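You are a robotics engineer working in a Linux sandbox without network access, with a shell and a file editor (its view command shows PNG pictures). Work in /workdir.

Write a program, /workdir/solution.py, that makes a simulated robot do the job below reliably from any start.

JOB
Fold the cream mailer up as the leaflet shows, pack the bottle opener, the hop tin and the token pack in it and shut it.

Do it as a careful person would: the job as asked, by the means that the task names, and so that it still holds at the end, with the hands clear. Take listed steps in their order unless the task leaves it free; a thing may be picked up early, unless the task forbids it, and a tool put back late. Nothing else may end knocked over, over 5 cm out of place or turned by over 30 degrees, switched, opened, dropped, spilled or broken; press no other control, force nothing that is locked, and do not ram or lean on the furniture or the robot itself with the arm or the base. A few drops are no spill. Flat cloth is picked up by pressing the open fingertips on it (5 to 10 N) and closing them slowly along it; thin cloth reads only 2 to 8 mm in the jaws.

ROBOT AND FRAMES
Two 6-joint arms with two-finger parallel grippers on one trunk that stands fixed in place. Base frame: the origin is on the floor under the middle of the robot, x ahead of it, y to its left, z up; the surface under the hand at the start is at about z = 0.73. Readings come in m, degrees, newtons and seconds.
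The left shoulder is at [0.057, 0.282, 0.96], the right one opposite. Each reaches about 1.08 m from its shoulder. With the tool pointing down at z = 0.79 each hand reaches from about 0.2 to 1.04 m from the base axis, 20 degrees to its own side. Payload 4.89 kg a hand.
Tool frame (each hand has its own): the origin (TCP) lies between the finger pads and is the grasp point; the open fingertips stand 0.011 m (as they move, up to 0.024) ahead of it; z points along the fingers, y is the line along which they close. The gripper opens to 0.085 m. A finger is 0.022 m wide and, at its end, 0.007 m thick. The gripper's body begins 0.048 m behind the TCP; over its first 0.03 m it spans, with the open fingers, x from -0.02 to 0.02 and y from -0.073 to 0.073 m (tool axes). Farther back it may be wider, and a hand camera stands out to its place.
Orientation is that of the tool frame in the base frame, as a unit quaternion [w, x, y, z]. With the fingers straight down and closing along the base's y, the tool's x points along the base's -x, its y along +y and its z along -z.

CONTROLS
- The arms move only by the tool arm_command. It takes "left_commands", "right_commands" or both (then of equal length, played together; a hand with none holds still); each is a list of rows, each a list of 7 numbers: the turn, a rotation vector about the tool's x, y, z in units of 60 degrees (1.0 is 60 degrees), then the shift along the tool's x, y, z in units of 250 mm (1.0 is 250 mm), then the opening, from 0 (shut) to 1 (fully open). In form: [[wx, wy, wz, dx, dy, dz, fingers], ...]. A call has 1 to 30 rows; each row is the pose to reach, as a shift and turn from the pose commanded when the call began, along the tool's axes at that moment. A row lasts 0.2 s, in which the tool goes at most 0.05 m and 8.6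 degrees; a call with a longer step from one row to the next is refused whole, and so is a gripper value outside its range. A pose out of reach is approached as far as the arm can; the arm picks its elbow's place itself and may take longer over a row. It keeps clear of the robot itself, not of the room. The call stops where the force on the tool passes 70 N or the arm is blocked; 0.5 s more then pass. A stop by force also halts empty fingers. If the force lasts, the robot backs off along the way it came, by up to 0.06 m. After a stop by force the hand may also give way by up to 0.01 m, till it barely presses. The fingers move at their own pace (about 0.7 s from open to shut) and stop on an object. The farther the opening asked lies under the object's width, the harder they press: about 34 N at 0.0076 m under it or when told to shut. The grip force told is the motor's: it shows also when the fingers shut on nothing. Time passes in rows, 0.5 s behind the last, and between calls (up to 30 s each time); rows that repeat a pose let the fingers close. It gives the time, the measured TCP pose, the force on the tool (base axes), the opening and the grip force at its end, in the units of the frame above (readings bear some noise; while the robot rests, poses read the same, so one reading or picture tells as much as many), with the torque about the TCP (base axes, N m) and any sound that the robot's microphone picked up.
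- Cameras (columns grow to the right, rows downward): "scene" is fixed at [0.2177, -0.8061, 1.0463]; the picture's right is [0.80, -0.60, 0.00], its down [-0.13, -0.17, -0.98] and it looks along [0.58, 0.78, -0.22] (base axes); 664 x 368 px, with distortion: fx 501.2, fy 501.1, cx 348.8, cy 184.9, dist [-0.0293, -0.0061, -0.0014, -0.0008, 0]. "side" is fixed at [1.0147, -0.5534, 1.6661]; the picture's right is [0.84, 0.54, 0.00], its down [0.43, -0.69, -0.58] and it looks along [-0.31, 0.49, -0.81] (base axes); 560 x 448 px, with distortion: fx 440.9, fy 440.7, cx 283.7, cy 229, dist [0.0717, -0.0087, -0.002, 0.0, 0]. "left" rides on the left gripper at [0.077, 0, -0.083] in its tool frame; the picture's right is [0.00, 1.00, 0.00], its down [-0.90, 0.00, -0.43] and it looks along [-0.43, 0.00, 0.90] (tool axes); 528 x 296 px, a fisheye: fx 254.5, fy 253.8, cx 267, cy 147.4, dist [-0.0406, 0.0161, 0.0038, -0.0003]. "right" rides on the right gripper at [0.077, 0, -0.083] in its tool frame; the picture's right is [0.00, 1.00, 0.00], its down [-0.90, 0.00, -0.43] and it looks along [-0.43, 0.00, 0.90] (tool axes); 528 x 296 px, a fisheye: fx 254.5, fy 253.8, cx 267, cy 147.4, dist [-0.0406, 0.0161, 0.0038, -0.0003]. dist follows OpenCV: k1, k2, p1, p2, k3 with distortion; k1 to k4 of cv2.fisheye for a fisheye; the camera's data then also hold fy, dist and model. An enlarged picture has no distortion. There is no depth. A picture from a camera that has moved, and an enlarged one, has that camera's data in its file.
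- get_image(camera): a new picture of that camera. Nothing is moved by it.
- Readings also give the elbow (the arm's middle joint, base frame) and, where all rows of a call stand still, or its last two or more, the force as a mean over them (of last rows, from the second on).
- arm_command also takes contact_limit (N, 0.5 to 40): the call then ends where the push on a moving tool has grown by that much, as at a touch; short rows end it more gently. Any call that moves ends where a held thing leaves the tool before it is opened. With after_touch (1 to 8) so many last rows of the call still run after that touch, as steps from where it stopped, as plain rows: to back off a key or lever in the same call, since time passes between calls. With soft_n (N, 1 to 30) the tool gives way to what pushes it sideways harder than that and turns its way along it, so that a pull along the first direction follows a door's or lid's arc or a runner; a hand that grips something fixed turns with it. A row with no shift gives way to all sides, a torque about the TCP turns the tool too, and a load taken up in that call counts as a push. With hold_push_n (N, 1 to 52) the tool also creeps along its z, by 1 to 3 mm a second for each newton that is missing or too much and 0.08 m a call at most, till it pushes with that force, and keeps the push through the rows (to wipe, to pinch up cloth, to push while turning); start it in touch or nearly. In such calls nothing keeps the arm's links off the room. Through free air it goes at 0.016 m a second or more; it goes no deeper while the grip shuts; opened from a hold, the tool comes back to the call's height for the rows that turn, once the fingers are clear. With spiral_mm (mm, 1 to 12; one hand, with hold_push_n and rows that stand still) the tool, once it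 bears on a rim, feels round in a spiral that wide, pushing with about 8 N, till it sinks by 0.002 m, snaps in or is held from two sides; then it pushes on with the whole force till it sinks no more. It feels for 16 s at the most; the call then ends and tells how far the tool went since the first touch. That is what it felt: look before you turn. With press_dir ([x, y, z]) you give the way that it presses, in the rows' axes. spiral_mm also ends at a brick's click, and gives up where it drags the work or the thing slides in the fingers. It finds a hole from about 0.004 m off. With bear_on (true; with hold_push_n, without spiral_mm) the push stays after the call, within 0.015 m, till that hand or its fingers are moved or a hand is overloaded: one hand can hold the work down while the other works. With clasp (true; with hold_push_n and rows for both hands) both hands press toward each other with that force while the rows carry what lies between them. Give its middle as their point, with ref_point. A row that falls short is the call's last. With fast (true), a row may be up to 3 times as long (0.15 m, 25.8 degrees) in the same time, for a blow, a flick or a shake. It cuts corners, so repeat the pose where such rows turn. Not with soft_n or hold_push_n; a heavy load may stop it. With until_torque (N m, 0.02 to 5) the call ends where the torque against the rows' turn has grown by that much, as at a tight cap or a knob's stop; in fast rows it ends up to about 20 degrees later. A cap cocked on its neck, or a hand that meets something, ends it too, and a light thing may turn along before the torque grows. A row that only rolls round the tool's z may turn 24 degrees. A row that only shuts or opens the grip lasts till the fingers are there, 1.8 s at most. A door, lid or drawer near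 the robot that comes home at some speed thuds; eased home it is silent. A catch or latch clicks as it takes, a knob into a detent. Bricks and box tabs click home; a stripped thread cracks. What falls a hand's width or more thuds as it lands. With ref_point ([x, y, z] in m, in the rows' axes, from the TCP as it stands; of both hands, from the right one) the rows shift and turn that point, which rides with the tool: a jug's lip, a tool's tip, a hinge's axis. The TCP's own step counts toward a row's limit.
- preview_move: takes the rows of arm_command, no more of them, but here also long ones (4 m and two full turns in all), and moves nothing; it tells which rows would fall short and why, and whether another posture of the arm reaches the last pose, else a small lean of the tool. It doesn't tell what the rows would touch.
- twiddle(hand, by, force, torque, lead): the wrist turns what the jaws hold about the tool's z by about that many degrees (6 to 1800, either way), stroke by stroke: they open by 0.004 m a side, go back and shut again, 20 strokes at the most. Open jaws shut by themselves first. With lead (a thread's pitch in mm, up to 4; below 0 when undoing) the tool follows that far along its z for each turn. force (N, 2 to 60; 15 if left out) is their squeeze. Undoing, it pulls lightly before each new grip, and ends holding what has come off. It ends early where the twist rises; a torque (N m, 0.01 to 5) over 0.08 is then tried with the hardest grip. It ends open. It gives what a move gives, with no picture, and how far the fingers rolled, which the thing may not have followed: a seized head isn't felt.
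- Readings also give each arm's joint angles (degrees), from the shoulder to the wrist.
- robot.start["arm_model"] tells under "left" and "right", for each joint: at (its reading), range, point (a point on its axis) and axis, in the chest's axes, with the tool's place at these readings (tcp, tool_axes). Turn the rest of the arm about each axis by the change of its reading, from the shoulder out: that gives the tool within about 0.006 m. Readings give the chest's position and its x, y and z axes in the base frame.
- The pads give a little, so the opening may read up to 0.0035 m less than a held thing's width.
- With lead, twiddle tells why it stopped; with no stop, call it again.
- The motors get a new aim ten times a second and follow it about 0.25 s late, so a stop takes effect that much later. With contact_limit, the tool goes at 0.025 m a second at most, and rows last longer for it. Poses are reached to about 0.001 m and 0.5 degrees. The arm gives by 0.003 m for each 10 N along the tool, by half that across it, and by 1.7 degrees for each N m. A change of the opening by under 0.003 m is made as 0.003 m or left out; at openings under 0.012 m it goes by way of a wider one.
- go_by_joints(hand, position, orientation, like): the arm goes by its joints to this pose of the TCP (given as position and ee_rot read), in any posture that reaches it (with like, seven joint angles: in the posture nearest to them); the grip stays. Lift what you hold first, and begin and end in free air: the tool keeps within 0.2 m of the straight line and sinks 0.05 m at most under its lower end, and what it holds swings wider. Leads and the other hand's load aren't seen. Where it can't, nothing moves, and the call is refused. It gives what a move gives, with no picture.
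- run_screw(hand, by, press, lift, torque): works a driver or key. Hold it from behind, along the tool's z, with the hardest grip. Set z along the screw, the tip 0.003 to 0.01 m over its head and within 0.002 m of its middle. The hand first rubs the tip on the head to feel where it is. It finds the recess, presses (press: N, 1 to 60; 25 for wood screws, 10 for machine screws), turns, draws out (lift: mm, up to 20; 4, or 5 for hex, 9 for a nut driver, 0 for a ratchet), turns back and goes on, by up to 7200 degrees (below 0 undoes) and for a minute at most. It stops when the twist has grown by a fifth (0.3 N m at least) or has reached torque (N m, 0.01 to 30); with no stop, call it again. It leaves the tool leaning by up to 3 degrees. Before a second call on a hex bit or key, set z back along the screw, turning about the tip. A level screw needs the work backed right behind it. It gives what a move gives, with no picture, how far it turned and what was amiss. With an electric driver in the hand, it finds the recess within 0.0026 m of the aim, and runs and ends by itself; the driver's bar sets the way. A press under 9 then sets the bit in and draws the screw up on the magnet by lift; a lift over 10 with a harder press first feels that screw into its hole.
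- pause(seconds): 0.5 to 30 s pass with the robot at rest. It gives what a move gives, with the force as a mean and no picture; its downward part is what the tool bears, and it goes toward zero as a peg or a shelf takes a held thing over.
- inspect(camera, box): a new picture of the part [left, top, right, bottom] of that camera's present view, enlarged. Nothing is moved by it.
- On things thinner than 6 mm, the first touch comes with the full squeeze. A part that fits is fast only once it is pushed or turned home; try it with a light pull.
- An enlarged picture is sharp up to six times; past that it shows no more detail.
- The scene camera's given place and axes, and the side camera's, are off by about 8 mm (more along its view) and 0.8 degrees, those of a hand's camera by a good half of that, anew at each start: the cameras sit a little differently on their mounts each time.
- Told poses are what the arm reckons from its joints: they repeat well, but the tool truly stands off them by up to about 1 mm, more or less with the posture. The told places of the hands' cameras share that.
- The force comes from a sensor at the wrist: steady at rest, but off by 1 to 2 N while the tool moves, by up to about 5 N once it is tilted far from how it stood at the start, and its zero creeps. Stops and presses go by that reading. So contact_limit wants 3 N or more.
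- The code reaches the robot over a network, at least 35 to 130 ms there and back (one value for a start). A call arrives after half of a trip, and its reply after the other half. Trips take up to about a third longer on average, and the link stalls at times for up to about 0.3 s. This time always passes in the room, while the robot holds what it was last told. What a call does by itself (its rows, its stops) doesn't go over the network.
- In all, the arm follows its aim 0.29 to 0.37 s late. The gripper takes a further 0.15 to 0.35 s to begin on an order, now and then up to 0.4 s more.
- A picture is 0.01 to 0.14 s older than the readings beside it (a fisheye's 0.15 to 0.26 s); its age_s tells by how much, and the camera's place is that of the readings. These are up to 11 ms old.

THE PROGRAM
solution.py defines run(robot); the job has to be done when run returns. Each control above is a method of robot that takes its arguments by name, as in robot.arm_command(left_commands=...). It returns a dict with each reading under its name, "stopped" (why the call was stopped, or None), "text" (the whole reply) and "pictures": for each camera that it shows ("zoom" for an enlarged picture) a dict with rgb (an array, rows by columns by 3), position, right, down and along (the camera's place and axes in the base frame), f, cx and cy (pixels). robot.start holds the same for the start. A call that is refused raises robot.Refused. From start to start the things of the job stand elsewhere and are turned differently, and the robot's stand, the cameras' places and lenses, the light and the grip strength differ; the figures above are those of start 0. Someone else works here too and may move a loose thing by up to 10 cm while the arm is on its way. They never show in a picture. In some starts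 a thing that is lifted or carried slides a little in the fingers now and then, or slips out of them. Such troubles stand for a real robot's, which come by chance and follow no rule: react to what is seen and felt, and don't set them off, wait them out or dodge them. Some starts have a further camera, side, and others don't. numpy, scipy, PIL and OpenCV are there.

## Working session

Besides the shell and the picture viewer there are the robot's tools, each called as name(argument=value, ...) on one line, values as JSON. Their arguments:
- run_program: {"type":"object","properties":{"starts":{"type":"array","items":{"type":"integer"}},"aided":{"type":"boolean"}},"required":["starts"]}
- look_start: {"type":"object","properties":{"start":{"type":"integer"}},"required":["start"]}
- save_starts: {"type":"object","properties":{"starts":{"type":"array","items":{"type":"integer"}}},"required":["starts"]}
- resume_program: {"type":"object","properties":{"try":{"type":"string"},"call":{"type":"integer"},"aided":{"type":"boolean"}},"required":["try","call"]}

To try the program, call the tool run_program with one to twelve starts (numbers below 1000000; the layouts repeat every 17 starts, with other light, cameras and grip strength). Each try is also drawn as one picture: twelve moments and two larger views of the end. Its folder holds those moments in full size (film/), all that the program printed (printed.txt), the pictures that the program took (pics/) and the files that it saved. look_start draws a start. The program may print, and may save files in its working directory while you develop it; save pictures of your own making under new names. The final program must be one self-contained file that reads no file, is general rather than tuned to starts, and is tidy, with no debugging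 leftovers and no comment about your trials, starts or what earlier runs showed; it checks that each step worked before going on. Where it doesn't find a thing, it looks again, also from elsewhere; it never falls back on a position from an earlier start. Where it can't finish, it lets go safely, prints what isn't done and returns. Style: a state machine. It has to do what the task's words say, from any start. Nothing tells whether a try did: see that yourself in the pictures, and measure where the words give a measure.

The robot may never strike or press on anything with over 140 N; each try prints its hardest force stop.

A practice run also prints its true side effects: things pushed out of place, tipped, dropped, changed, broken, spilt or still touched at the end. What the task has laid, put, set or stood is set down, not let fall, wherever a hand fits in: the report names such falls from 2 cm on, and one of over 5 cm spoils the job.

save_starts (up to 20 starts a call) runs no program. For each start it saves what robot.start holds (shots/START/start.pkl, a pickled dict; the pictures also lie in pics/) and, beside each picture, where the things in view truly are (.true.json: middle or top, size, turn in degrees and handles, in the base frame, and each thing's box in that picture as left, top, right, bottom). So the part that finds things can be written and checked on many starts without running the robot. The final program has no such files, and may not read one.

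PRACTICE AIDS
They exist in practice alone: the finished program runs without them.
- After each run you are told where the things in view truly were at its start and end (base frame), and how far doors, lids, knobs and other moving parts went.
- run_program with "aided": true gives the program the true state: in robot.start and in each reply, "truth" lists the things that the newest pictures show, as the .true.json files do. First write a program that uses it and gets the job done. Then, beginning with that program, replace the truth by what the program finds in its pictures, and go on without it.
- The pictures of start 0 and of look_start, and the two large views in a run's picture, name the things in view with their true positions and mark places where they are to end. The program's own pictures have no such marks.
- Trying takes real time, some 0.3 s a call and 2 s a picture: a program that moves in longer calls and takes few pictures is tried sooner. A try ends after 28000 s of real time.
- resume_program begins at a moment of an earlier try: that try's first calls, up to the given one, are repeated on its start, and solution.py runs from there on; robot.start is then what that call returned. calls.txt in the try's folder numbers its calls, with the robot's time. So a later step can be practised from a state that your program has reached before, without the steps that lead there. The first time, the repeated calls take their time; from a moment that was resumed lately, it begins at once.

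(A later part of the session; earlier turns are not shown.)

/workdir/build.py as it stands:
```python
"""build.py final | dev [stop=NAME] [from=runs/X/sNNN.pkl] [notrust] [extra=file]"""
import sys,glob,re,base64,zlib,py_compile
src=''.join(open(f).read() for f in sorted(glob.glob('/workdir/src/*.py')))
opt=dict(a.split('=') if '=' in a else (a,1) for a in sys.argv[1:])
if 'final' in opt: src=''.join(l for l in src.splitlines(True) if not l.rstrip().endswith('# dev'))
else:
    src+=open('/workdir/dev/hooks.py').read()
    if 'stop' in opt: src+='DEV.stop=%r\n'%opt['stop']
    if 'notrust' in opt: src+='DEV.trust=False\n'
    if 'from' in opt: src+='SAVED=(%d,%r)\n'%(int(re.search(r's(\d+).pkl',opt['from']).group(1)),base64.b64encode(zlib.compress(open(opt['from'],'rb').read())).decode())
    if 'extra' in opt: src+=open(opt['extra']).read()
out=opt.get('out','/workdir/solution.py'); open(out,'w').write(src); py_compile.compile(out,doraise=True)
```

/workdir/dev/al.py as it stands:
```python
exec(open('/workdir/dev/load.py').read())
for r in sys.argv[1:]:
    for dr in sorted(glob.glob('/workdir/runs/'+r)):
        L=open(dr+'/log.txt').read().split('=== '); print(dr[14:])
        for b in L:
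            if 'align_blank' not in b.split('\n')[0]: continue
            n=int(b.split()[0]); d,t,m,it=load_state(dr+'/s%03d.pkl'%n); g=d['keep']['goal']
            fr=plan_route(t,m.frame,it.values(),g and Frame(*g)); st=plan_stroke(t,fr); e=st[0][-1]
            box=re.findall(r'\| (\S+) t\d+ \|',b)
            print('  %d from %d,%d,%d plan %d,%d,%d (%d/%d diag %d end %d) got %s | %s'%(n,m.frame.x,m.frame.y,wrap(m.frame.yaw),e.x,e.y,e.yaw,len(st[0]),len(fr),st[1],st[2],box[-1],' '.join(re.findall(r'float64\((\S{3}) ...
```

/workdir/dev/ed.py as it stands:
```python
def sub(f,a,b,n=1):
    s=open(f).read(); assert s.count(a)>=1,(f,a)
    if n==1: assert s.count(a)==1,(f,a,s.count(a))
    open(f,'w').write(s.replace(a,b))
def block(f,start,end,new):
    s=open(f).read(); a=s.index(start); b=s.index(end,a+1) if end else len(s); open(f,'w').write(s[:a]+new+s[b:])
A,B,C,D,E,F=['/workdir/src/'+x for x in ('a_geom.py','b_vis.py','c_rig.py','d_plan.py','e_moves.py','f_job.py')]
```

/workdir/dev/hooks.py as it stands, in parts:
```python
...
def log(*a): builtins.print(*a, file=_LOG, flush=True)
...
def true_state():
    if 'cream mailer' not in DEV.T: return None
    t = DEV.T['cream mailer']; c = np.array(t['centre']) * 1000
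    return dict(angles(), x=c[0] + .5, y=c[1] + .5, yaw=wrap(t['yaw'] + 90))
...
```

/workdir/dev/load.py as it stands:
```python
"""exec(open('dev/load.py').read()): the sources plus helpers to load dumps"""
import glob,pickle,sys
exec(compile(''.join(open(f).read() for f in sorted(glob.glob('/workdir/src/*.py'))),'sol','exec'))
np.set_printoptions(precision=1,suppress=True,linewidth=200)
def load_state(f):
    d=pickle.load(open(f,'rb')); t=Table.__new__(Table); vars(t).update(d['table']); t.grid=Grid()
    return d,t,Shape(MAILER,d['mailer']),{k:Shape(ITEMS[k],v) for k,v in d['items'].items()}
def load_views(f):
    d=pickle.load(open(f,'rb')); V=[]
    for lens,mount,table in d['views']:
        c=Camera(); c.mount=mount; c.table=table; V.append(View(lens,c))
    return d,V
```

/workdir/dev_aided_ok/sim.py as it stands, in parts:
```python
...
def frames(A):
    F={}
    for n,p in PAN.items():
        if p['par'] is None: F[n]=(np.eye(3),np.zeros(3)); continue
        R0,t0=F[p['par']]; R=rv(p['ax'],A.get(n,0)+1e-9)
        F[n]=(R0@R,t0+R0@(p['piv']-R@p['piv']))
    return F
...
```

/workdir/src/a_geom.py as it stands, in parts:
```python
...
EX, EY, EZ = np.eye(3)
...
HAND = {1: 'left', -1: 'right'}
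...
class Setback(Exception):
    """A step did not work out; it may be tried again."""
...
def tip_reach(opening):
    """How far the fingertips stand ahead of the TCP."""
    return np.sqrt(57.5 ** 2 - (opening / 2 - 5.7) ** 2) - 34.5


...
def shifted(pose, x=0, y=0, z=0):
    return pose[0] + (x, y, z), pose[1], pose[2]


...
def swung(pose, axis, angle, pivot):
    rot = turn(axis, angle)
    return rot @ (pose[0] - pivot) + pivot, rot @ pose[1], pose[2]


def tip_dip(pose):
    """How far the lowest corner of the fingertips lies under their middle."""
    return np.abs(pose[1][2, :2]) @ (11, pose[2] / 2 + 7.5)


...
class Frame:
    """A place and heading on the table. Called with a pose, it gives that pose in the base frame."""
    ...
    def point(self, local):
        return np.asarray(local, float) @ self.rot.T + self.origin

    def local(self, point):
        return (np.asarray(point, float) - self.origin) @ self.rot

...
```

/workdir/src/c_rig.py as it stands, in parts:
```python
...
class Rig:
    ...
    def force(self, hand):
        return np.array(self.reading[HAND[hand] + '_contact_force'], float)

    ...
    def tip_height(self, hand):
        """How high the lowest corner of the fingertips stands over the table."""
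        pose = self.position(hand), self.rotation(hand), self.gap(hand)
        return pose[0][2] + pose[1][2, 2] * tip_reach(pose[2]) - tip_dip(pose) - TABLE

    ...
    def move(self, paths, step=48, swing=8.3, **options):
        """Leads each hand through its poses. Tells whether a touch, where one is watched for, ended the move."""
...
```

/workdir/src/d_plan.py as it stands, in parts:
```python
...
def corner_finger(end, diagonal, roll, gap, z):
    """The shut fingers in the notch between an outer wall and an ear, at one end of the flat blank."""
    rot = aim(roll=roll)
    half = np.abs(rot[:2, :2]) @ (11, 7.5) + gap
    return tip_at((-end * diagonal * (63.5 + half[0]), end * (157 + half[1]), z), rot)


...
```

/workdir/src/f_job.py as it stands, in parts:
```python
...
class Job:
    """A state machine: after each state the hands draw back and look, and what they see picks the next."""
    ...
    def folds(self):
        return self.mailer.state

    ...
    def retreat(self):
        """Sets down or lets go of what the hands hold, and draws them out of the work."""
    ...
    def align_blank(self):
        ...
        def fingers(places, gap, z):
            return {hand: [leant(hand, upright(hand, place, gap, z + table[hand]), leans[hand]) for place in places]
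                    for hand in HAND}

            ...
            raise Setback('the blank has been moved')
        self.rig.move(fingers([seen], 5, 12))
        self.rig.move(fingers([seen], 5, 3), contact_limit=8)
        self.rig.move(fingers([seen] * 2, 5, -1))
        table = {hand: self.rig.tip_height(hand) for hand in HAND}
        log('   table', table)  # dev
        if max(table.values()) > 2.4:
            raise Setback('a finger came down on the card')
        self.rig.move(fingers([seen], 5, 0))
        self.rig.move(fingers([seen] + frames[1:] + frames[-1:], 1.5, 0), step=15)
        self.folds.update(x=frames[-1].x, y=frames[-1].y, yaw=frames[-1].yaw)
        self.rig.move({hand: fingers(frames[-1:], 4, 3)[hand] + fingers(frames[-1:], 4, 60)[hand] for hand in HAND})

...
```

run_program(starts=[207,214,217,218], aided=true)

```text
start 207: the program ran to its end; ended at 74 s after 51 calls; force stops 0; side effects: none; picture: runs/035_start207/film.png
truly, at the start (base frame, m): cream mailer middle [0.56, -0.003, 0.731], turned 42.0 degrees; bottle opener middle [0.562, 0.434, 0.739], turned -75.0 degrees; cream mailer inside top [0.557, 0.0, 0.733], turned 42.0 degrees; hop tin middle [0.674, 0.498, 0.739], turned 59.0 degrees; token pack middle [0.629, -0.288, 0.739], turned -67.0 degrees; cream mailer right lid wing middle [0.52, 0.212, 0.731], turned to 0.0 degrees (shut 90.0, open 0.0); cream mailer left front ear middle [0.528, -0.156, 0.731], turned to -0.0 degrees (shut 90.0, open 0.0); cream mailer front wall middle [0.623, -0.071, 0.731], turned to 0.0 degrees (shut 90.0, open 0.0); cream mailer left outer wall middle [0.46, -0.094, 0.731], turned to 0.0 degrees (shut 90.0, open 0.0); cream mailer right back ear middle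 [0.592, 0.151, 0.731], turned to 0.0 degrees (shut 90.0, open 0.0); cream mailer left wall top middle [0.435, -0.117, 0.731], turned to 0.0 degrees (shut 90.0, open 0.0); cream mailer left inner wall middle [0.409, -0.14, 0.731], turned to 0.0 degrees (shut 90.0, open 0.0); cream mailer tuck flap middle [0.377, 0.198, 0.731], turned to -0.0 degrees (shut 90.0, open 0.0); cream mailer lid middle [0.436, 0.134, 0.731], turned to -0.0 degrees (shut 90.0, open 0.0); cream mailer left back ear middle [0.404, -0.021, 0.731], turned to 0.0 degrees (shut 90.0, open 0.0); cream mailer back wall middle [0.497, 0.066, 0.731], turned to -0.0 degrees (shut 90.0, open 0.0)
truly, at the end (base frame, m): cream mailer middle [0.488, -0.046, 0.732], turned -89.0 degrees; bottle opener middle [0.562, 0.434, 0.739], turned -75.0 degrees; cream mailer inside top [0.492, -0.046, 0.733], turned -89.0 degrees; hop tin middle [0.674, 0.498, 0.739], turned 59.0 degrees; token pack middle [0.7, -0.406, 0.739], turned -67.0 degrees; cream mailer left wall top middle [0.485, 0.123, 0.731], turned to 0.0 degrees (shut 90.0, open 0.0); cream mailer right wall top middle [0.491, -0.216, 0.732], turned to -0.0 degrees (shut 90.0, open 0.0); cream mailer left outer wall middle [0.486, 0.089, 0.732], turned to -0.0 degrees (shut 90.0, open 0.0); cream mailer left inner wall middle [0.484, 0.158, 0.732], turned to 0.0 degrees (shut 90.0, open 0.0); cream mailer right outer wall middle [0.491, -0.181, 0.732], turned to 0.0 degrees (shut 90.0, open 0.0); cream mailer right inner wall middle [0.492, -0.251, 0.732], turned to 0.1 degrees (shut 90.0, open 0.0); cream mailer right front ear middle [0.399, -0.175, 0.732], turned to 0.1 degrees (shut 90.0, open 0.0); cream mailer left front ear middle [0.394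, 0.079, 0.732], turned to 0.0 degrees (shut 90.0, open 0.0); cream mailer left back ear middle [0.578, 0.083, 0.732], turned to 0.0 degrees (shut 90.0, open 0.0); cream mailer right back ear middle [0.582, -0.172, 0.732], turned to 0.1 degrees (shut 90.0, open 0.0); cream mailer front wall middle [0.395, -0.048, 0.731], turned to -0.0 degrees (shut 90.0, open 0.0)
truly, parts that move: cream mailer right lid wing turns from 90 (shut) to 0 (open) degrees: 0 at the start, 0 to 0 on the way, 0 at the end; cream mailer left front ear turns from 90 (shut) to 0 (open) degrees: -0 at the start, -0 to -0 on the way, 0 at the end; cream mailer front wall turns from 90 (shut) to 0 (open) degrees: 0 at the start, 0 to 0 on the way, -0 at the end; cream mailer left outer wall turns from 90 (shut) to 0 (open) degrees: 0 at the start, 0 to 0 on the way, -0 at the end; cream mailer right back ear turns from 90 (shut) to 0 (open) degrees: 0 at the start, 0 to 0.1 on the way, 0.1 at the end; cream mailer left wall top turns from 90 (shut) to 0 (open) degrees: 0 at the start, 0 to 0 on the way, 0 at the end; cream mailer left inner wall turns from 90 (shut) to 0 (open) degrees: 0 at the start, 0 to 0 on the way, 0 at the end; cream mailer tuck flap turns from 90 (shut) to 0 (open) degrees: -0 at the start, -0 to -0 on the way, 0 at the end

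start 214: the program ran to its end; ended at 84 s after 64 calls; force stops 1, the hardest at 70 N; side effects: none; picture: runs/035_start214/film.png
truly, at the start (base frame, m): cream mailer middle [0.541, 0.013, 0.731], turned -143.0 degrees; bottle opener middle [0.64, 0.315, 0.739], turned 101.0 degrees; cream mailer inside top [0.544, 0.01, 0.733], turned -143.0 degrees; hop tin middle [0.412, 0.289, 0.739], turned 101.0 degrees; token pack middle [0.595, -0.328, 0.739], turned 28.0 degrees; cream mailer tuck flap middle [0.706, -0.204, 0.731], turned to -0.0 degrees (shut 90.0, open 0.0); cream mailer lid middle [0.653, -0.134, 0.731], turned to -0.0 degrees (shut 90.0, open 0.0); cream mailer right lid wing middle [0.562, -0.205, 0.731], turned to 0.0 degrees (shut 90.0, open 0.0); cream mailer left lid wing middle [0.746, -0.065, 0.731], turned to 0.0 degrees (shut 90.0, open 0.0); cream mailer left front ear middle [0.587, 0.163, 0.731], turned to -0.0 degrees (shut 90.0, open 0.0); cream mailer back wall middle [0.598, -0.061, 0.731], turned to -0.0 degrees (shut 90.0, open 0.0); cream mailer right back ear middle [0.496, -0.137, 0.731], turned to 0.0 degrees (shut 90.0, open 0.0); leaflet middle [0.887, 0.227, 0.863], turned -91.0 degrees; cream mailer left inner wall middle [0.704, 0.137, 0.731], turned to 0.0 degrees (shut 90.0, open 0.0); cream mailer left wall top middle [0.677, 0.116, 0.731], turned to 0.0 degrees (shut 90.0, open 0.0); cream mailer left back ear middle [0.698, 0.017, 0.731], turned to 0.0 degrees (shut 90.0, open 0.0)
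truly, at the end (base frame, m): cream mailer middle [0.451, -0.069, 0.732], turned -92.0 degrees; bottle opener middle [0.655, 0.42, 0.739], turned 101.0 degrees; cream mailer inside top [0.455, -0.069, 0.733], turned -92.0 degrees; hop tin middle [0.412, 0.289, 0.739], turned 101.0 degrees; token pack middle [0.7, -0.43, 0.739], turned 28.0 degrees; cream mailer right wall top middle [0.446, -0.239, 0.732], turned to 0.0 degrees (shut 90.0, open 0.0); cream mailer left wall top middle [0.456, 0.101, 0.732], turned to 0.0 degrees (shut 90.0, open 0.0); cream mailer right outer wall middle [0.447, -0.204, 0.732], turned to -0.0 degrees (shut 90.0, open 0.0); cream mailer right inner wall middle [0.445, -0.273, 0.732], turned to 0.0 degrees (shut 90.0, open 0.0); cream mailer left outer wall middle [0.455, 0.066, 0.732], turned to 0.0 degrees (shut 90.0, open 0.0); cream mailer left inner wall middle [0.457, 0.135, 0.732], turned to 0.0 degrees (shut 90.0, open 0.0); cream mailer left front ear middle [0.363, 0.061, 0.731], turned to 0.0 degrees (shut 90.0, open 0.0); cream mailer right front ear middle [0.356, -0.194, 0.732], turned to 0.0 degrees (shut 90.0, open 0.0); cream mailer right back ear middle [0.539, -0.199, 0.732], turned to 0.3 degrees (shut 90.0, open 0.0); cream mailer left back ear middle [0.546, 0.056, 0.732], turned to 0.0 degrees (shut 90.0, open 0.0); cream mailer front wall middle [0.358, -0.066, 0.731], turned to -0.0 degrees (shut 90.0, open 0.0)
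truly, parts that move: cream mailer tuck flap turns from 90 (shut) to 0 (open) degrees: -0 at the start, -0 to -0 on the way, -0 at the end; cream mailer lid turns from 90 (shut) to 0 (open) degrees: -0 at the start, -0 to -0 on the way, -0 at the end; cream mailer right lid wing turns from 90 (shut) to 0 (open) degrees: 0 at the start, 0 to 0 on the way, 0 at the end; cream mailer left lid wing turns from 90 (shut) to 0 (open) degrees: 0 at the start, 0 to 0 on the way, 0 at the end; cream mailer left front ear turns from 90 (shut) to 0 (open) degrees: -0 at the start, -0 to 0.4 on the way, 0 at the end; cream mailer back wall turns from 90 (shut) to 0 (open) degrees: -0 at the start, -0 to -0 on the way, -0 at the end; cream mailer right back ear turns from 90 (shut) to 0 (open) degrees: 0 at the start, 0 to 0.3 on the way, 0.3 at the end; cream mailer left inner wall turns from 90 (shut) to 0 (open) degrees: 0 at the start, 0 to 0 on the way, 0 at the end
align_blank []: stopped in row 13 (right hand): the force on the tool passed its limit at 70 N (the readings are from after the stop); the commanded pose is now the measured one

start 217: the program ran to its end; ended at 49 s after 38 calls; force stops 0; side effects: none; picture: runs/035_start217/film.png
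truly, at the start (base frame, m): cream mailer middle [0.636, -0.07, 0.731], turned -73.0 degrees; bottle opener middle [0.554, 0.347, 0.739], turned 25.0 degrees; cream mailer inside top [0.64, -0.069, 0.733], turned -73.0 degrees; hop tin middle [0.781, 0.19, 0.739], turned -6.0 degrees; token pack middle [0.689, -0.385, 0.739], turned -135.0 degrees; cream mailer right inner wall middle [0.694, -0.266, 0.731], turned to 0.0 degrees (shut 90.0, open 0.0); cream mailer right wall top middle [0.685, -0.233, 0.731], turned to 0.0 degrees (shut 90.0, open 0.0); cream mailer left inner wall middle [0.578, 0.126, 0.731], turned to 0.0 degrees (shut 90.0, open 0.0); cream mailer right outer wall middle [0.675, -0.199, 0.731], turned to 0.0 degrees (shut 90.0, open 0.0); cream mailer left wall top middle [0.588, 0.093, 0.731], turned to 0.0 degrees (shut 90.0, open 0.0); cream mailer right front ear middle [0.585, -0.218, 0.731], turned to -0.0 degrees (shut 90.0, open 0.0); cream mailer left back ear middle [0.688, 0.078, 0.731], turned to 0.0 degrees (shut 90.0, open 0.0); cream mailer left outer wall middle [0.598, 0.059, 0.731], turned to 0.0 degrees (shut 90.0, open 0.0); cream mailer right back ear middle [0.76, -0.166, 0.731], turned to 0.0 degrees (shut 90.0, open 0.0); cream mailer left lid wing middle [0.781, 0.094, 0.731], turned to 0.0 degrees (shut 90.0, open 0.0); cream mailer left front ear middle [0.512, 0.026, 0.731], turned to -0.0 degrees (shut 90.0, open 0.0)
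truly, at the end (base frame, m): cream mailer middle [0.543, 0.004, 0.732], turned -92.0 degrees; bottle opener middle [0.73, 0.346, 0.739], turned 25.0 degrees; cream mailer inside top [0.547, 0.004, 0.733], turned -92.0 degrees; hop tin middle [0.781, 0.19, 0.739], turned -6.0 degrees; token pack middle [0.689, -0.385, 0.739], turned -135.0 degrees; cream mailer right wall top middle [0.538, -0.165, 0.732], turned to 0.1 degrees (shut 90.0, open 0.0); cream mailer left wall top middle [0.548, 0.174, 0.732], turned to 0.0 degrees (shut 90.0, open 0.0); cream mailer right outer wall middle [0.539, -0.131, 0.732], turned to -0.0 degrees (shut 90.0, open 0.0); cream mailer right inner wall middle [0.537, -0.2, 0.732], turned to 0.0 degrees (shut 90.0, open 0.0); cream mailer left outer wall middle [0.547, 0.139, 0.732], turned to 0.0 degrees (shut 90.0, open 0.0); cream mailer left inner wall middle [0.549, 0.208, 0.732], turned to 0.0 degrees (shut 90.0, open 0.0); cream mailer left front ear middle [0.455, 0.134, 0.732], turned to 0.0 degrees (shut 90.0, open 0.0); cream mailer right front ear middle [0.448, -0.12, 0.732], turned to 0.0 degrees (shut 90.0, open 0.0); cream mailer right back ear middle [0.631, -0.126, 0.732], turned to 0.1 degrees (shut 90.0, open 0.0); cream mailer left back ear middle [0.639, 0.129, 0.732], turned to 0.1 degrees (shut 90.0, open 0.0); cream mailer front wall middle [0.451, 0.007, 0.731], turned to -0.0 degrees (shut 90.0, open 0.0)
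truly, parts that move: cream mailer right inner wall turns from 90 (shut) to 0 (open) degrees: 0 at the start, 0 to 0 on the way, 0 at the end; cream mailer right wall top turns from 90 (shut) to 0 (open) degrees: 0 at the start, 0 to 0.1 on the way, 0.1 at the end; cream mailer left inner wall turns from 90 (shut) to 0 (open) degrees: 0 at the start, 0 to 0 on the way, 0 at the end; cream mailer right outer wall turns from 90 (shut) to 0 (open) degrees: 0 at the start, 0 to 0 on the way, -0 at the end; cream mailer left wall top turns from 90 (shut) to 0 (open) degrees: 0 at the start, 0 to 0 on the way, 0 at the end; cream mailer right front ear turns from 90 (shut) to 0 (open) degrees: -0 at the start, -0 to -0 on the way, 0 at the end; cream mailer left back ear turns from 90 (shut) to 0 (open) degrees: 0 at the start, 0 to 0.1 on the way, 0.1 at the end; cream mailer left outer wall turns from 90 (shut) to 0 (open) degrees: 0 at the start, 0 to 0 on the way, 0 at the end

start 218: the program ran to its end; ended at 50 s after 38 calls; force stops 0; side effects: none; picture: runs/035_start218/film.png
truly, at the start (base frame, m): cream mailer middle [0.745, 0.016, 0.731], turned -128.0 degrees; bottle opener middle [0.69, 0.363, 0.739], turned 135.0 degrees; cream mailer inside top [0.748, 0.013, 0.733], turned -128.0 degrees; hop tin middle [0.603, 0.194, 0.739], turned -126.0 degrees; token pack middle [0.815, -0.506, 0.739], turned -147.0 degrees; cream mailer right inner wall middle [0.621, -0.146, 0.731], turned to 0.0 degrees (shut 90.0, open 0.0); cream mailer left front ear middle [0.75, 0.173, 0.731], turned to -0.0 degrees (shut 90.0, open 0.0); cream mailer right wall top middle [0.641, -0.119, 0.731], turned to 0.0 degrees (shut 90.0, open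 0.0); cream mailer right back ear middle [0.74, -0.141, 0.731], turned to 0.0 degrees (shut 90.0, open 0.0); cream mailer right outer wall middle [0.663, -0.091, 0.731], turned to 0.0 degrees (shut 90.0, open 0.0); cream mailer front wall middle [0.671, 0.072, 0.731], turned to 0.0 degrees (shut 90.0, open 0.0); cream mailer right lid wing middle [0.822, -0.189, 0.731], turned to 0.0 degrees (shut 90.0, open 0.0); cream mailer left wall top middle [0.848, 0.15, 0.731], turned to 0.0 degrees (shut 90.0, open 0.0); cream mailer left inner wall middle [0.869, 0.178, 0.731], turned to 0.0 degrees (shut 90.0, open 0.0); cream mailer left outer wall middle [0.827, 0.123, 0.731], turned to 0.0 degrees (shut 90.0, open 0.0); cream mailer right front ear middle [0.595, -0.029, 0.731], turned to -0.0 degrees (shut 90.0, open 0.0)
truly, at the end (base frame, m): cream mailer middle [0.593, -0.062, 0.732], turned -92.0 degrees; bottle opener middle [0.69, 0.363, 0.739], turned 135.0 degrees; cream mailer inside top [0.597, -0.062, 0.733], turned -92.0 degrees; hop tin middle [0.566, 0.403, 0.739], turned -126.0 degrees; token pack middle [0.815, -0.506, 0.739], turned -147.0 degrees; cream mailer right wall top middle [0.588, -0.232, 0.732], turned to 0.0 degrees (shut 90.0, open 0.0); cream mailer left wall top middle [0.598, 0.108, 0.732], turned to 0.0 degrees (shut 90.0, open 0.0); cream mailer right outer wall middle [0.589, -0.197, 0.732], turned to -0.0 degrees (shut 90.0, open 0.0); cream mailer right inner wall middle [0.588, -0.266, 0.732], turned to 0.0 degrees (shut 90.0, open 0.0); cream mailer left outer wall middle [0.597, 0.073, 0.732], turned to 0.0 degrees (shut 90.0, open 0.0); cream mailer left inner wall middle [0.599, 0.142, 0.732], turned to 0.0 degrees (shut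 90.0, open 0.0); cream mailer left front ear middle [0.505, 0.068, 0.732], turned to 0.0 degrees (shut 90.0, open 0.0); cream mailer right front ear middle [0.498, -0.187, 0.732], turned to 0.0 degrees (shut 90.0, open 0.0); cream mailer right back ear middle [0.681, -0.192, 0.732], turned to 0.0 degrees (shut 90.0, open 0.0); cream mailer left back ear middle [0.688, 0.063, 0.732], turned to 0.1 degrees (shut 90.0, open 0.0); cream mailer front wall middle [0.5, -0.059, 0.731], turned to -0.0 degrees (shut 90.0, open 0.0)
truly, parts that move: cream mailer right inner wall turns from 90 (shut) to 0 (open) degrees: 0 at the start, 0 to 0 on the way, 0 at the end; cream mailer left front ear turns from 90 (shut) to 0 (open) degrees: -0 at the start, -0 to -0 on the way, 0 at the end; cream mailer right wall top turns from 90 (shut) to 0 (open) degrees: 0 at the start, 0 to 0 on the way, 0 at the end; cream mailer right back ear turns from 90 (shut) to 0 (open) degrees: 0 at the start, 0 to 0 on the way, 0 at the end; cream mailer right outer wall turns from 90 (shut) to 0 (open) degrees: 0 at the start, 0 to 0 on the way, -0 at the end; cream mailer front wall turns from 90 (shut) to 0 (open) degrees: 0 at the start, 0 to 0 on the way, -0 at the end; cream mailer right lid wing turns from 90 (shut) to 0 (open) degrees: 0 at the start, 0 to 0 on the way, 0 at the end; cream mailer left wall top turns from 90 (shut) to 0 (open) degrees: 0 at the start, 0 to 0 on the way, 0 at the end
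```

```bash
cd /workdir && python3 dev/al.py '035*'; awk '/=== 40 /,/END/' runs/035_start214/log.txt
```

```text
035_start207
  26 from 559,-2,132 plan 591,-101,86 (13/31 diag 1 end -1) got 601,-95,2,91 | 1.4 1.1
  38 from 599,-95,91 plan 481,-46,0 (21/21 diag -1 end 1) got 488,-46,2,1 | 1.3 1.0
035_start214
  40 from 541,13,-52 plan 444,-69,0 (15/15 diag 1 end 1) got 502,-35,2,-37 | 1.1 1.3
  52 from 502,-34,-37 plan 444,-69,0 (12/12 diag 1 end 1) got 451,-69,2,-2 | 1.1 1.2
035_start217
  26 from 635,-70,16 plan 536,3,0 (5/5 diag 1 end 1) got 543,4,2,-2 | 0.4 0.9
035_start218
  26 from 746,16,-37 plan 586,-61,0 (15/15 diag 1 end 1) got 593,-62,2,-2 | 0.9 0.8
=== 40 align_blank ()
41 t57 align_blank:1165 |  | 541,13,1,-53 t0 | L0,0,0 R0,0,0 o0.0/0.0 
TRACK 0.74 (0.1s)  err 0.2 -0.5 0.2 
44 t58 align_blank:1170 |  | 541,13,1,-53 t0 | L0,0,0 R0,0,0 o0.0/0.0 
45 t59 align_blank:1171 |  | 541,13,1,-53 t0 | L0,0,0 R0,0,0 o0.0/0.0 
46 t60 align_blank:1172 |  | 541,13,1,-53 t0 | L-1,0,6 R-1,-1,8 o0.0/0.0 
   table {1: np.float64(1.1600276694572358), -1: np.float64(1.3341097939641031)}
47 t62 align_blank:1177 |  | 541,13,1,-53 t0 | L0,0,1 R0,0,3 o0.0/0.0 
48 t64 align_blank:1178 |  | 502,-35,1,-37 t0 | L0,0,0 R0,0,2 o0.0/0.0 stopped in row 13 (right hand): the force on the tool passed its limit at 70 N (the readings are from after the stop); the command
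##  align_blank []: stopped in row 13 (right hand): the force on the tool passed its limit at 70 N (the readings are from after the stop); the commanded pose is now the measured one
49 t66 retreat:1102 |  | 502,-35,2,-37 t0 | L0,0,0 R0,0,0 o0.0/0.0 
50 t68 look:1047 |  | 502,-35,2,-37 t0 | L0,0,0 R0,0,0 o0.0/0.0 
TRACK 0.75 (0.1s)  err -0.1 0.0 -0.6 
=== 52 align_blank ()
53 t71 align_blank:1165 |  | 502,-35,2,-37 t0 | L0,0,0 R0,0,0 o0.0/0.0 
TRACK 0.71 (0.1s)  err -0.5 -0.7 -0.5 
56 t72 align_blank:1170 |  | 502,-35,2,-37 t0 | L0,0,0 R0,0,0 o0.0/0.0 
57 t73 align_blank:1171 |  | 502,-35,2,-37 t0 | L0,0,0 R0,0,0 o0.0/0.0 
58 t74 align_blank:1172 |  | 502,-35,2,-37 t0 | L-1,0,5 R0,0,4 o0.0/0.0 
   table {1: np.float64(1.161994515777451), -1: np.float64(1.2576133275852044)}
59 t75 align_blank:1177 |  | 502,-35,2,-37 t0 | L0,0,1 R0,0,0 o0.0/0.0 
60 t81 align_blank:1178 |  | 451,-69,2,-2 t0 | L0,0,0 R0,0,0 o0.0/0.0 
61 t82 align_blank:1180 |  | 451,-69,2,-2 t0 | L0,0,0 R0,0,0 o0.0/0.0 
62 t84 look:1047 |  | 451,-69,2,-2 t0 | L0,0,0 R0,0,0 o0.0/0.0 
TRACK 0.73 (0.1s)  err 0.4 -1.6 0.4 
   item bottle opener err [-4.7 -7.9 -0.2] 0.66 [0.65, 0.57, 0.58]  
=== 64 raise_front_wall ()
END F=-0 B=-0 lid=-0 flap=-0 eFL=0 eBL=0 oL=0 tL=0 iL=0 wL=0 eFR=0 eBR=0 oR=-0 tR=0 iR=0 wR=0
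```

```bash
cd /workdir && cat > /tmp/e.py <<'EOF'
exec(open('/workdir/dev/ed.py').read())
sub(F,"""        self.rig.move(fingers([seen], 5, 0))
        self.rig.move(fingers([seen] + frames[1:] + frames[-1:], 1.5, 0), step=15)
        self.folds.update(x=frames[-1].x, y=frames[-1].y, yaw=frames[-1].yaw)
""","""        self.rig.move(fingers([seen], 5, 0.9))
        if self.rig.move(fingers([seen] + frames[1:] + frames[-1:], 1.5, 0.9), contact_limit=10):
            raise Setback('a finger catches')
        self.folds.update(x=frames[-1].x, y=frames[-1].y, yaw=frames[-1].yaw)
""")
EOF
python3 /tmp/e.py && python3 build.py dev notrust stop=raise_front_wall
```

```text
(no output)
```

run_program(starts=[207,214,217], aided=true)

```text
start 207: the program ran to its end; ended at 153 s after 119 calls; force stops 0; side effects: none; picture: runs/036_start207/film.png
truly, at the start (base frame, m): cream mailer middle [0.56, -0.003, 0.731], turned 42.0 degrees; bottle opener middle [0.562, 0.434, 0.739], turned -75.0 degrees; cream mailer inside top [0.557, 0.0, 0.733], turned 42.0 degrees; hop tin middle [0.674, 0.498, 0.739], turned 59.0 degrees; token pack middle [0.629, -0.288, 0.739], turned -67.0 degrees; cream mailer right lid wing middle [0.52, 0.212, 0.731], turned to 0.0 degrees (shut 90.0, open 0.0); cream mailer left front ear middle [0.528, -0.156, 0.731], turned to -0.0 degrees (shut 90.0, open 0.0); cream mailer front wall middle [0.623, -0.071, 0.731], turned to 0.0 degrees (shut 90.0, open 0.0); cream mailer left outer wall middle [0.46, -0.094, 0.731], turned to 0.0 degrees (shut 90.0, open 0.0); cream mailer right back ear middle [0.592, 0.151, 0.731], turned to 0.0 degrees (shut 90.0, open 0.0); cream mailer left wall top middle [0.435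, -0.117, 0.731], turned to 0.0 degrees (shut 90.0, open 0.0); cream mailer left inner wall middle [0.409, -0.14, 0.731], turned to 0.0 degrees (shut 90.0, open 0.0); cream mailer tuck flap middle [0.377, 0.198, 0.731], turned to -0.0 degrees (shut 90.0, open 0.0); cream mailer lid middle [0.436, 0.134, 0.731], turned to -0.0 degrees (shut 90.0, open 0.0); cream mailer left back ear middle [0.404, -0.021, 0.731], turned to 0.0 degrees (shut 90.0, open 0.0); cream mailer back wall middle [0.497, 0.066, 0.731], turned to -0.0 degrees (shut 90.0, open 0.0)
truly, at the end (base frame, m): cream mailer middle [0.599, -0.097, 0.732], turned 2.0 degrees; bottle opener middle [0.562, 0.434, 0.739], turned -75.0 degrees; cream mailer inside top [0.599, -0.093, 0.733], turned 2.0 degrees; hop tin middle [0.674, 0.498, 0.739], turned 59.0 degrees; token pack middle [0.7, -0.405, 0.739], turned -71.0 degrees; cream mailer left lid wing middle [0.477, 0.084, 0.732], turned to 0.0 degrees (shut 90.0, open 0.0); cream mailer lid middle [0.592, 0.088, 0.731], turned to 0.0 degrees (shut 90.0, open 0.0); cream mailer left front ear middle [0.475, -0.193, 0.732], turned to 0.1 degrees (shut 90.0, open 0.0); cream mailer front wall middle [0.603, -0.189, 0.732], turned to 0.0 degrees (shut 90.0, open 0.0); cream mailer tuck flap middle [0.589, 0.175, 0.731], turned to -0.0 degrees (shut 90.0, open 0.0); cream mailer back wall middle [0.596, -0.004, 0.732], turned to -0.0 degrees (shut 90.0, open 0.0); cream mailer left back ear middle [0.468, -0.01, 0.732], turned to 0.0 degrees (shut 90.0, open 0.0); cream mailer left outer wall middle [0.464, -0.102, 0.732], turned to 0.0 degrees (shut 90.0, open 0.0); cream mailer left wall top middle [0.429, -0.103, 0.732], turned to -0.1 degrees (shut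 90.0, open 0.0); cream mailer right lid wing middle [0.708, 0.093, 0.732], turned to 0.0 degrees (shut 90.0, open 0.0); cream mailer left inner wall middle [0.395, -0.104, 0.731], turned to 0.1 degrees (shut 90.0, open 0.0)
truly, parts that move: cream mailer right lid wing turns from 90 (shut) to 0 (open) degrees: 0 at the start, 0 to 0 on the way, 0 at the end; cream mailer left front ear turns from 90 (shut) to 0 (open) degrees: -0 at the start, -0 to 0.1 on the way, 0.1 at the end; cream mailer front wall turns from 90 (shut) to 0 (open) degrees: 0 at the start, 0 to 0 on the way, 0 at the end; cream mailer left outer wall turns from 90 (shut) to 0 (open) degrees: 0 at the start, 0 to 0 on the way, 0 at the end; cream mailer right back ear turns from 90 (shut) to 0 (open) degrees: 0 at the start, 0 to 0 on the way, 0 at the end; cream mailer left wall top turns from 90 (shut) to 0 (open) degrees: 0 at the start, -0.2 to 0.2 on the way, -0.1 at the end; cream mailer left inner wall turns from 90 (shut) to 0 (open) degrees: 0 at the start, 0 to 0.2 on the way, 0.1 at the end; cream mailer tuck flap turns from 90 (shut) to 0 (open) degrees: -0 at the start, -0 to -0 on the way, -0 at the end
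clear_away ['token pack']: the jaws missed it
align_blank []: a finger catches
align_blank []: a finger catches
align_blank []: a finger catches
align_blank []: a finger catches
align_blank []: a finger catches
align_blank []: a finger catches
Not done: folding the mailer, packing the bottle opener, packing the token pack, packing the hop tin, shutting the lid

start 214: the program ran to its end; ended at 116 s after 88 calls; force stops 0; side effects: none; picture: runs/036_start214/film.png
truly, at the start (base frame, m): cream mailer middle [0.541, 0.013, 0.731], turned -143.0 degrees; bottle opener middle [0.64, 0.315, 0.739], turned 101.0 degrees; cream mailer inside top [0.544, 0.01, 0.733], turned -143.0 degrees; hop tin middle [0.412, 0.289, 0.739], turned 101.0 degrees; token pack middle [0.595, -0.328, 0.739], turned 28.0 degrees; cream mailer tuck flap middle [0.706, -0.204, 0.731], turned to -0.0 degrees (shut 90.0, open 0.0); cream mailer lid middle [0.653, -0.134, 0.731], turned to -0.0 degrees (shut 90.0, open 0.0); cream mailer right lid wing middle [0.562, -0.205, 0.731], turned to 0.0 degrees (shut 90.0, open 0.0); cream mailer left lid wing middle [0.746, -0.065, 0.731], turned to 0.0 degrees (shut 90.0, open 0.0); cream mailer left front ear middle [0.587, 0.163, 0.731], turned to -0.0 degrees (shut 90.0, open 0.0); cream mailer back wall middle [0.598, -0.061, 0.731], turned to -0.0 degrees (shut 90.0, open 0.0); cream mailer right back ear middle [0.496, -0.137, 0.731], turned to 0.0 degrees (shut 90.0, open 0.0); leaflet middle [0.887, 0.227, 0.863], turned -91.0 degrees; cream mailer left inner wall middle [0.704, 0.137, 0.731], turned to 0.0 degrees (shut 90.0, open 0.0); cream mailer left wall top middle [0.677, 0.116, 0.731], turned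 to 0.0 degrees (shut 90.0, open 0.0); cream mailer left back ear middle [0.698, 0.017, 0.731], turned to 0.0 degrees (shut 90.0, open 0.0)
truly, at the end (base frame, m): cream mailer middle [0.455, -0.071, 0.732], turned -93.0 degrees; bottle opener middle [0.655, 0.419, 0.739], turned 101.0 degrees; cream mailer inside top [0.459, -0.072, 0.733], turned -93.0 degrees; hop tin middle [0.412, 0.289, 0.739], turned 101.0 degrees; token pack middle [0.699, -0.43, 0.739], turned 28.0 degrees; cream mailer right wall top middle [0.447, -0.241, 0.732], turned to 0.0 degrees (shut 90.0, open 0.0); cream mailer right outer wall middle [0.448, -0.206, 0.732], turned to 0.1 degrees (shut 90.0, open 0.0); cream mailer left wall top middle [0.463, 0.098, 0.732], turned to 0.0 degrees (shut 90.0, open 0.0); cream mailer right inner wall middle [0.445, -0.275, 0.732], turned to 0.0 degrees (shut 90.0, open 0.0); cream mailer left outer wall middle [0.461, 0.063, 0.732], turned to 0.0 degrees (shut 90.0, open 0.0); cream mailer left inner wall middle [0.464, 0.133, 0.732], turned to 0.0 degrees (shut 90.0, open 0.0); cream mailer left front ear middle [0.369, 0.06, 0.732], turned to 0.0 degrees (shut 90.0, open 0.0); cream mailer right front ear middle [0.357, -0.194, 0.732], turned to 0.0 degrees (shut 90.0, open 0.0); cream mailer right back ear middle [0.54, -0.203, 0.731], turned to -0.0 degrees (shut 90.0, open 0.0); cream mailer left back ear middle [0.552, 0.052, 0.732], turned to 0.0 degrees (shut 90.0, open 0.0); cream mailer front wall middle [0.362, -0.067, 0.731], turned to -0.0 degrees (shut 90.0, open 0.0)
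truly, parts that move: cream mailer tuck flap turns from 90 (shut) to 0 (open) degrees: -0 at the start, -0 to -0 on the way, -0 at the end; cream mailer lid turns from 90 (shut) to 0 (open) degrees: -0 at the start, -0 to -0 on the way, 0 at the end; cream mailer right lid wing turns from 90 (shut) to 0 (open) degrees: 0 at the start, 0 to 0 on the way, 0 at the end; cream mailer left lid wing turns from 90 (shut) to 0 (open) degrees: 0 at the start, 0 to 0 on the way, 0 at the end; cream mailer left front ear turns from 90 (shut) to 0 (open) degrees: -0 at the start, -0 to -0 on the way, 0 at the end; cream mailer back wall turns from 90 (shut) to 0 (open) degrees: -0 at the start, -0 to -0 on the way, 0 at the end; cream mailer right back ear turns from 90 (shut) to 0 (open) degrees: 0 at the start, 0 to 0.1 on the way, -0 at the end; cream mailer left inner wall turns from 90 (shut) to 0 (open) degrees: 0 at the start, 0 to 0 on the way, 0 at the end
align_blank []: a finger catches
align_blank []: a finger catches
align_blank []: a finger catches

start 217: the program ran to its end; ended at 92 s after 74 calls; force stops 0; side effects: none; picture: runs/036_start217/film.png
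truly, at the start (base frame, m): cream mailer middle [0.636, -0.07, 0.731], turned -73.0 degrees; bottle opener middle [0.554, 0.347, 0.739], turned 25.0 degrees; cream mailer inside top [0.64, -0.069, 0.733], turned -73.0 degrees; hop tin middle [0.781, 0.19, 0.739], turned -6.0 degrees; token pack middle [0.689, -0.385, 0.739], turned -135.0 degrees; cream mailer right inner wall middle [0.694, -0.266, 0.731], turned to 0.0 degrees (shut 90.0, open 0.0); cream mailer right wall top middle [0.685, -0.233, 0.731], turned to 0.0 degrees (shut 90.0, open 0.0); cream mailer left inner wall middle [0.578, 0.126, 0.731], turned to 0.0 degrees (shut 90.0, open 0.0); cream mailer right outer wall middle [0.675, -0.199, 0.731], turned to 0.0 degrees (shut 90.0, open 0.0); cream mailer left wall top middle [0.588, 0.093, 0.731], turned to 0.0 degrees (shut 90.0, open 0.0); cream mailer right front ear middle [0.585, -0.218, 0.731], turned to -0.0 degrees (shut 90.0, open 0.0); cream mailer left back ear middle [0.688, 0.078, 0.731], turned to 0.0 degrees (shut 90.0, open 0.0); cream mailer left outer wall middle [0.598, 0.059, 0.731], turned to 0.0 degrees (shut 90.0, open 0.0); cream mailer right back ear middle [0.76, -0.166, 0.731], turned to 0.0 degrees (shut 90.0, open 0.0); cream mailer left lid wing middle [0.781, 0.094, 0.731], turned to 0.0 degrees (shut 90.0, open 0.0); cream mailer left front ear middle [0.512, 0.026, 0.731], turned to -0.0 degrees (shut 90.0, open 0.0)
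truly, at the end (base frame, m): cream mailer middle [0.547, 0.001, 0.732], turned -93.0 degrees; bottle opener middle [0.73, 0.345, 0.739], turned 25.0 degrees; cream mailer inside top [0.551, 0.001, 0.733], turned -93.0 degrees; hop tin middle [0.781, 0.19, 0.739], turned -6.0 degrees; token pack middle [0.689, -0.385, 0.739], turned -135.0 degrees; cream mailer right wall top middle [0.539, -0.169, 0.732], turned to 0.4 degrees (shut 90.0, open 0.0); cream mailer right outer wall middle [0.541, -0.134, 0.732], turned to -0.0 degrees (shut 90.0, open 0.0); cream mailer right inner wall middle [0.537, -0.203, 0.732], turned to -0.0 degrees (shut 90.0, open 0.0); cream mailer left wall top middle [0.555, 0.171, 0.732], turned to -0.0 degrees (shut 90.0, open 0.0); cream mailer left outer wall middle [0.553, 0.136, 0.732], turned to 0.0 degrees (shut 90.0, open 0.0); cream mailer left inner wall middle [0.557, 0.205, 0.732], turned to -0.0 degrees (shut 90.0, open 0.0); cream mailer left front ear middle [0.461, 0.133, 0.732], turned to 0.0 degrees (shut 90.0, open 0.0); cream mailer right front ear middle [0.449, -0.122, 0.732], turned to 0.0 degrees (shut 90.0, open 0.0); cream mailer right back ear middle [0.633, -0.131, 0.732], turned to -0.0 degrees (shut 90.0, open 0.0); cream mailer left back ear middle [0.645, 0.124, 0.732], turned to 0.0 degrees (shut 90.0, open 0.0); cream mailer front wall middle [0.454, 0.005, 0.732], turned to -0.0 degrees (shut 90.0, open 0.0)
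truly, parts that move: cream mailer right inner wall turns from 90 (shut) to 0 (open) degrees: 0 at the start, 0 to 0 on the way, -0 at the end; cream mailer right wall top turns from 90 (shut) to 0 (open) degrees: 0 at the start, 0 to 0.4 on the way, 0.4 at the end; cream mailer left inner wall turns from 90 (shut) to 0 (open) degrees: 0 at the start, 0 to 0 on the way, -0 at the end; cream mailer right outer wall turns from 90 (shut) to 0 (open) degrees: 0 at the start, 0 to 0 on the way, -0 at the end; cream mailer left wall top turns from 90 (shut) to 0 (open) degrees: 0 at the start, 0 to 0 on the way, -0 at the end; cream mailer right front ear turns from 90 (shut) to 0 (open) degrees: -0 at the start, -0 to -0 on the way, 0 at the end; cream mailer left back ear turns from 90 (shut) to 0 (open) degrees: 0 at the start, 0 to 0 on the way, 0 at the end; cream mailer left outer wall turns from 90 (shut) to 0 (open) degrees: 0 at the start, 0 to 0 on the way, 0 at the end
align_blank []: a finger catches
align_blank []: a finger catches
```

```bash
cd /workdir && python3 dev/al.py '036*'; grep -h -E "align_blank:117[89]|##" runs/036*/log.txt
```

```text
036_start207
  35 from 560,-2,132 plan 591,-101,86 (13/31 diag 1 end -1) got 577,-21,2,131 | 1.3 1.1
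  47 from 577,-21,131 plan 594,-101,89 (11/29 diag 1 end -1) got 612,-64,2,130 | 1.3 1.3
  59 from 612,-63,129 plan 593,-101,88 (10/28 diag 1 end -1) got 616,-70,2,128 | 1.3 1.0
  71 from 615,-70,128 plan 592,-101,87 (9/27 diag 1 end -1) got 622,-89,2,121 | 1.3 1.1
  83 from 622,-89,121 plan 591,-101,86 (8/26 diag 1 end -1) got 615,-96,2,110 | 1.5 1.1
  95 from 614,-95,109 plan 591,-101,86 (6/24 diag 1 end -1) got 604,-95,2,99 | 1.5 1.1
  107 from 603,-95,98 plan 592,-101,87 (4/22 diag 1 end -1) got 599,-97,2,92 | 1.5 0.9
##  clear_away ['token pack']: the jaws missed it
43 t56 align_blank:1178 |  | 577,-21,2,131 t0 | L0,0,2 R0,0,-1 o0.0/0.0 stopped in row 3 (left hand): the force on the tool changed by as much as was asked; the commanded pose now lies on the row's line
##  align_blank []: a finger catches
55 t72 align_blank:1178 |  | 612,-64,2,130 t0 | L0,-1,2 R0,0,0 o0.0/0.0 stopped in row 4 (left hand): the force on the tool changed by as much as was asked; the commanded pose now lies on the row's line
##  align_blank []: a finger catches
67 t88 align_blank:1178 |  | 616,-70,2,128 t0 | L0,-1,2 R0,0,0 o0.0/0.0 stopped in row 4 (left hand): the force on the tool changed by as much as was asked; the commanded pose now lies on the row's line
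##  align_blank []: a finger catches
79 t102 align_blank:1178 |  | 622,-89,2,121 t0 | L0,-1,3 R0,0,0 o0.0/0.0 stopped in row 4 (left hand): the force on the tool changed by as much as was asked; the commanded pose now lies on the row's line
##  align_blank []: a finger catches
91 t118 align_blank:1178 |  | 615,-96,2,110 t0 | L1,-1,3 R0,0,0 o0.0/0.0 stopped in row 5 (left hand): the force on the tool changed by as much as was asked; the commanded pose now lies on the row's line
##  align_blank []: a finger catches
103 t133 align_blank:1178 |  | 604,-95,2,99 t0 | L1,0,3 R0,0,0 o0.0/0.0 stopped in row 5 (right hand): the force on the tool changed by as much as was asked; the commanded pose now lies on the row's lin
##  align_blank []: a finger catches
115 t148 align_blank:1178 |  | 599,-97,2,92 t0 | L0,0,3 R1,-1,4 o0.0/0.0 
##  Not done: folding the mailer, packing the bottle opener, packing the token pack, packing the hop tin, shutting the lid
48 t65 align_blank:1178 |  | 508,-32,1,-43 t0 | L0,0,0 R0,0,0 o0.0/0.0 stopped in row 6 (right hand): the force on the tool changed by as much as was asked; the commanded pose now lies on the row's lin
##  align_blank []: a finger catches
60 t80 align_blank:1178 |  | 499,-44,2,-31 t0 | L0,0,0 R0,0,1 o0.0/0.0 stopped in row 6 (right hand): the force on the tool changed by as much as was asked; the commanded pose now lies on the row's lin
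##  align_blank []: a finger catches
72 t95 align_blank:1178 |  | 497,-63,2,-12 t0 | L0,0,0 R1,0,2 o0.0/0.0 stopped in row 7 (right hand): the force on the tool changed by as much as was asked; the commanded pose now lies on the row's lin
##  align_blank []: a finger catches
84 t112 align_blank:1178 |  | 455,-71,2,-3 t0 | L0,0,0 R1,-1,4 o0.0/0.0 
34 t48 align_blank:1178 |  | 588,-28,2,3 t0 | L0,0,0 R0,0,4 o0.0/0.0 stopped in row 5 (right hand): the force on the tool changed by as much as was asked; the commanded pose now lies on the row's lin
##  align_blank []: a finger catches
46 t62 align_blank:1178 |  | 569,-13,2,-2 t0 | L0,0,0 R-1,1,3 o0.0/0.0 stopped in row 4 (right hand): the force on the tool changed by as much as was asked; the commanded pose now lies on the row's lin
##  align_blank []: a finger catches
58 t76 align_blank:1178 |  | 555,-1,2,-4 t0 | L0,0,0 R1,0,2 o0.0/0.0 
70 t89 align_blank:1178 |  | 547,1,2,-3 t0 | L0,1,0 R1,-1,2 o0.0/0.0 Traceback (most recent call last):
  File "/workdir/dev/al.py", line 10, in <module>
    print('  %d from %d,%d,%d plan %d,%d,%d (%d/%d diag %d end %d) got %s | %s'%(n,m.frame.x,m.frame.y,wrap(m.frame.yaw),e.x,e.y,e.yaw,len(st[0]),len(fr),st[1],st[2],box[-1],' '.join(re.findall(r'float64\((\S{3})',b))))
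                                                                                                                                                                      ~~~^^^^
IndexError: list index out of range
```

```bash
cd /workdir && cat > /tmp/x.py <<'EOF'
def experiment(self):
    rig=self.rig
    def true_frame():
        s=true_state(); return Frame(s['x'],s['y'],s['yaw'])
    def cf(end,diag,roll,gap,z,lean):
        pose=corner_finger(end,diag,roll,gap,z)
        tip=pose[0]+pose[1][:,2]*tip_reach(0)
        way=np.array([end*diag,-end,0.])/2**.5
        t=swung(pose,np.cross(way,EZ),lean,tip)
        return shifted(t,z=tip_dip(t)-tip_dip(pose))
    for diag,roll,lean,z,step in [(1,0,0,1.2,20),(-1,0,0,1.2,20),(1,0,10,1.2,20),(-1,0,10,1.2,20),(1,0,20,1.2,20),(1,0,10,0.7,20),(1,0,0,0.6,20),(1,90,0,1.2,20),(1,45,0,1.2,20)]:
        for sgn in (-1,1):
            f=true_frame(); table=dict.fromkeys(HAND,0)
            def fingers(fs,gap,zz): return {h:[p(cf(h,diag,roll,gap,zz+table[h],lean)) for p in fs] for h in HAND}
            try:
                rig.move(fingers([f],5,50)); rig.move(fingers([f],5,6)); rig.move(fingers([f]*2,5,-0.5),step=3)
                table={h:rig.tip_height(h) for h in HAND}
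                rig.move(fingers([f],5,z))
                x,y,_=f.point((50*sgn,0,0)); g=Frame(x,y,f.yaw)
                rig.move(fingers([f,g,g],1.5,z),step=step)
                F=[rig.force(h) for h in HAND]; H=[rig.tip_height(h)-table[h] for h in HAND]
                rig.move({h:fingers([g],4,3)[h]+fingers([g],4,50)[h] for h in HAND})
            except Setback as e: log('EXP setback',e); self.retreat(); continue
            n=true_frame(); log('EXP',diag,roll,lean,z,sgn,'moved',f.local(n.origin)[:2],'%.1f'%(n.yaw-f.yaw),'F',F[0],F[1],'h',np.array(H),'table',np.array(list(table.values())))
    raise Stop
Job.align_blank=experiment; experiment.__name__='align_blank'
EOF
python3 build.py dev notrust from=runs/034_start217/s026.pkl extra=/tmp/x.py
```

```text
(no output)
```

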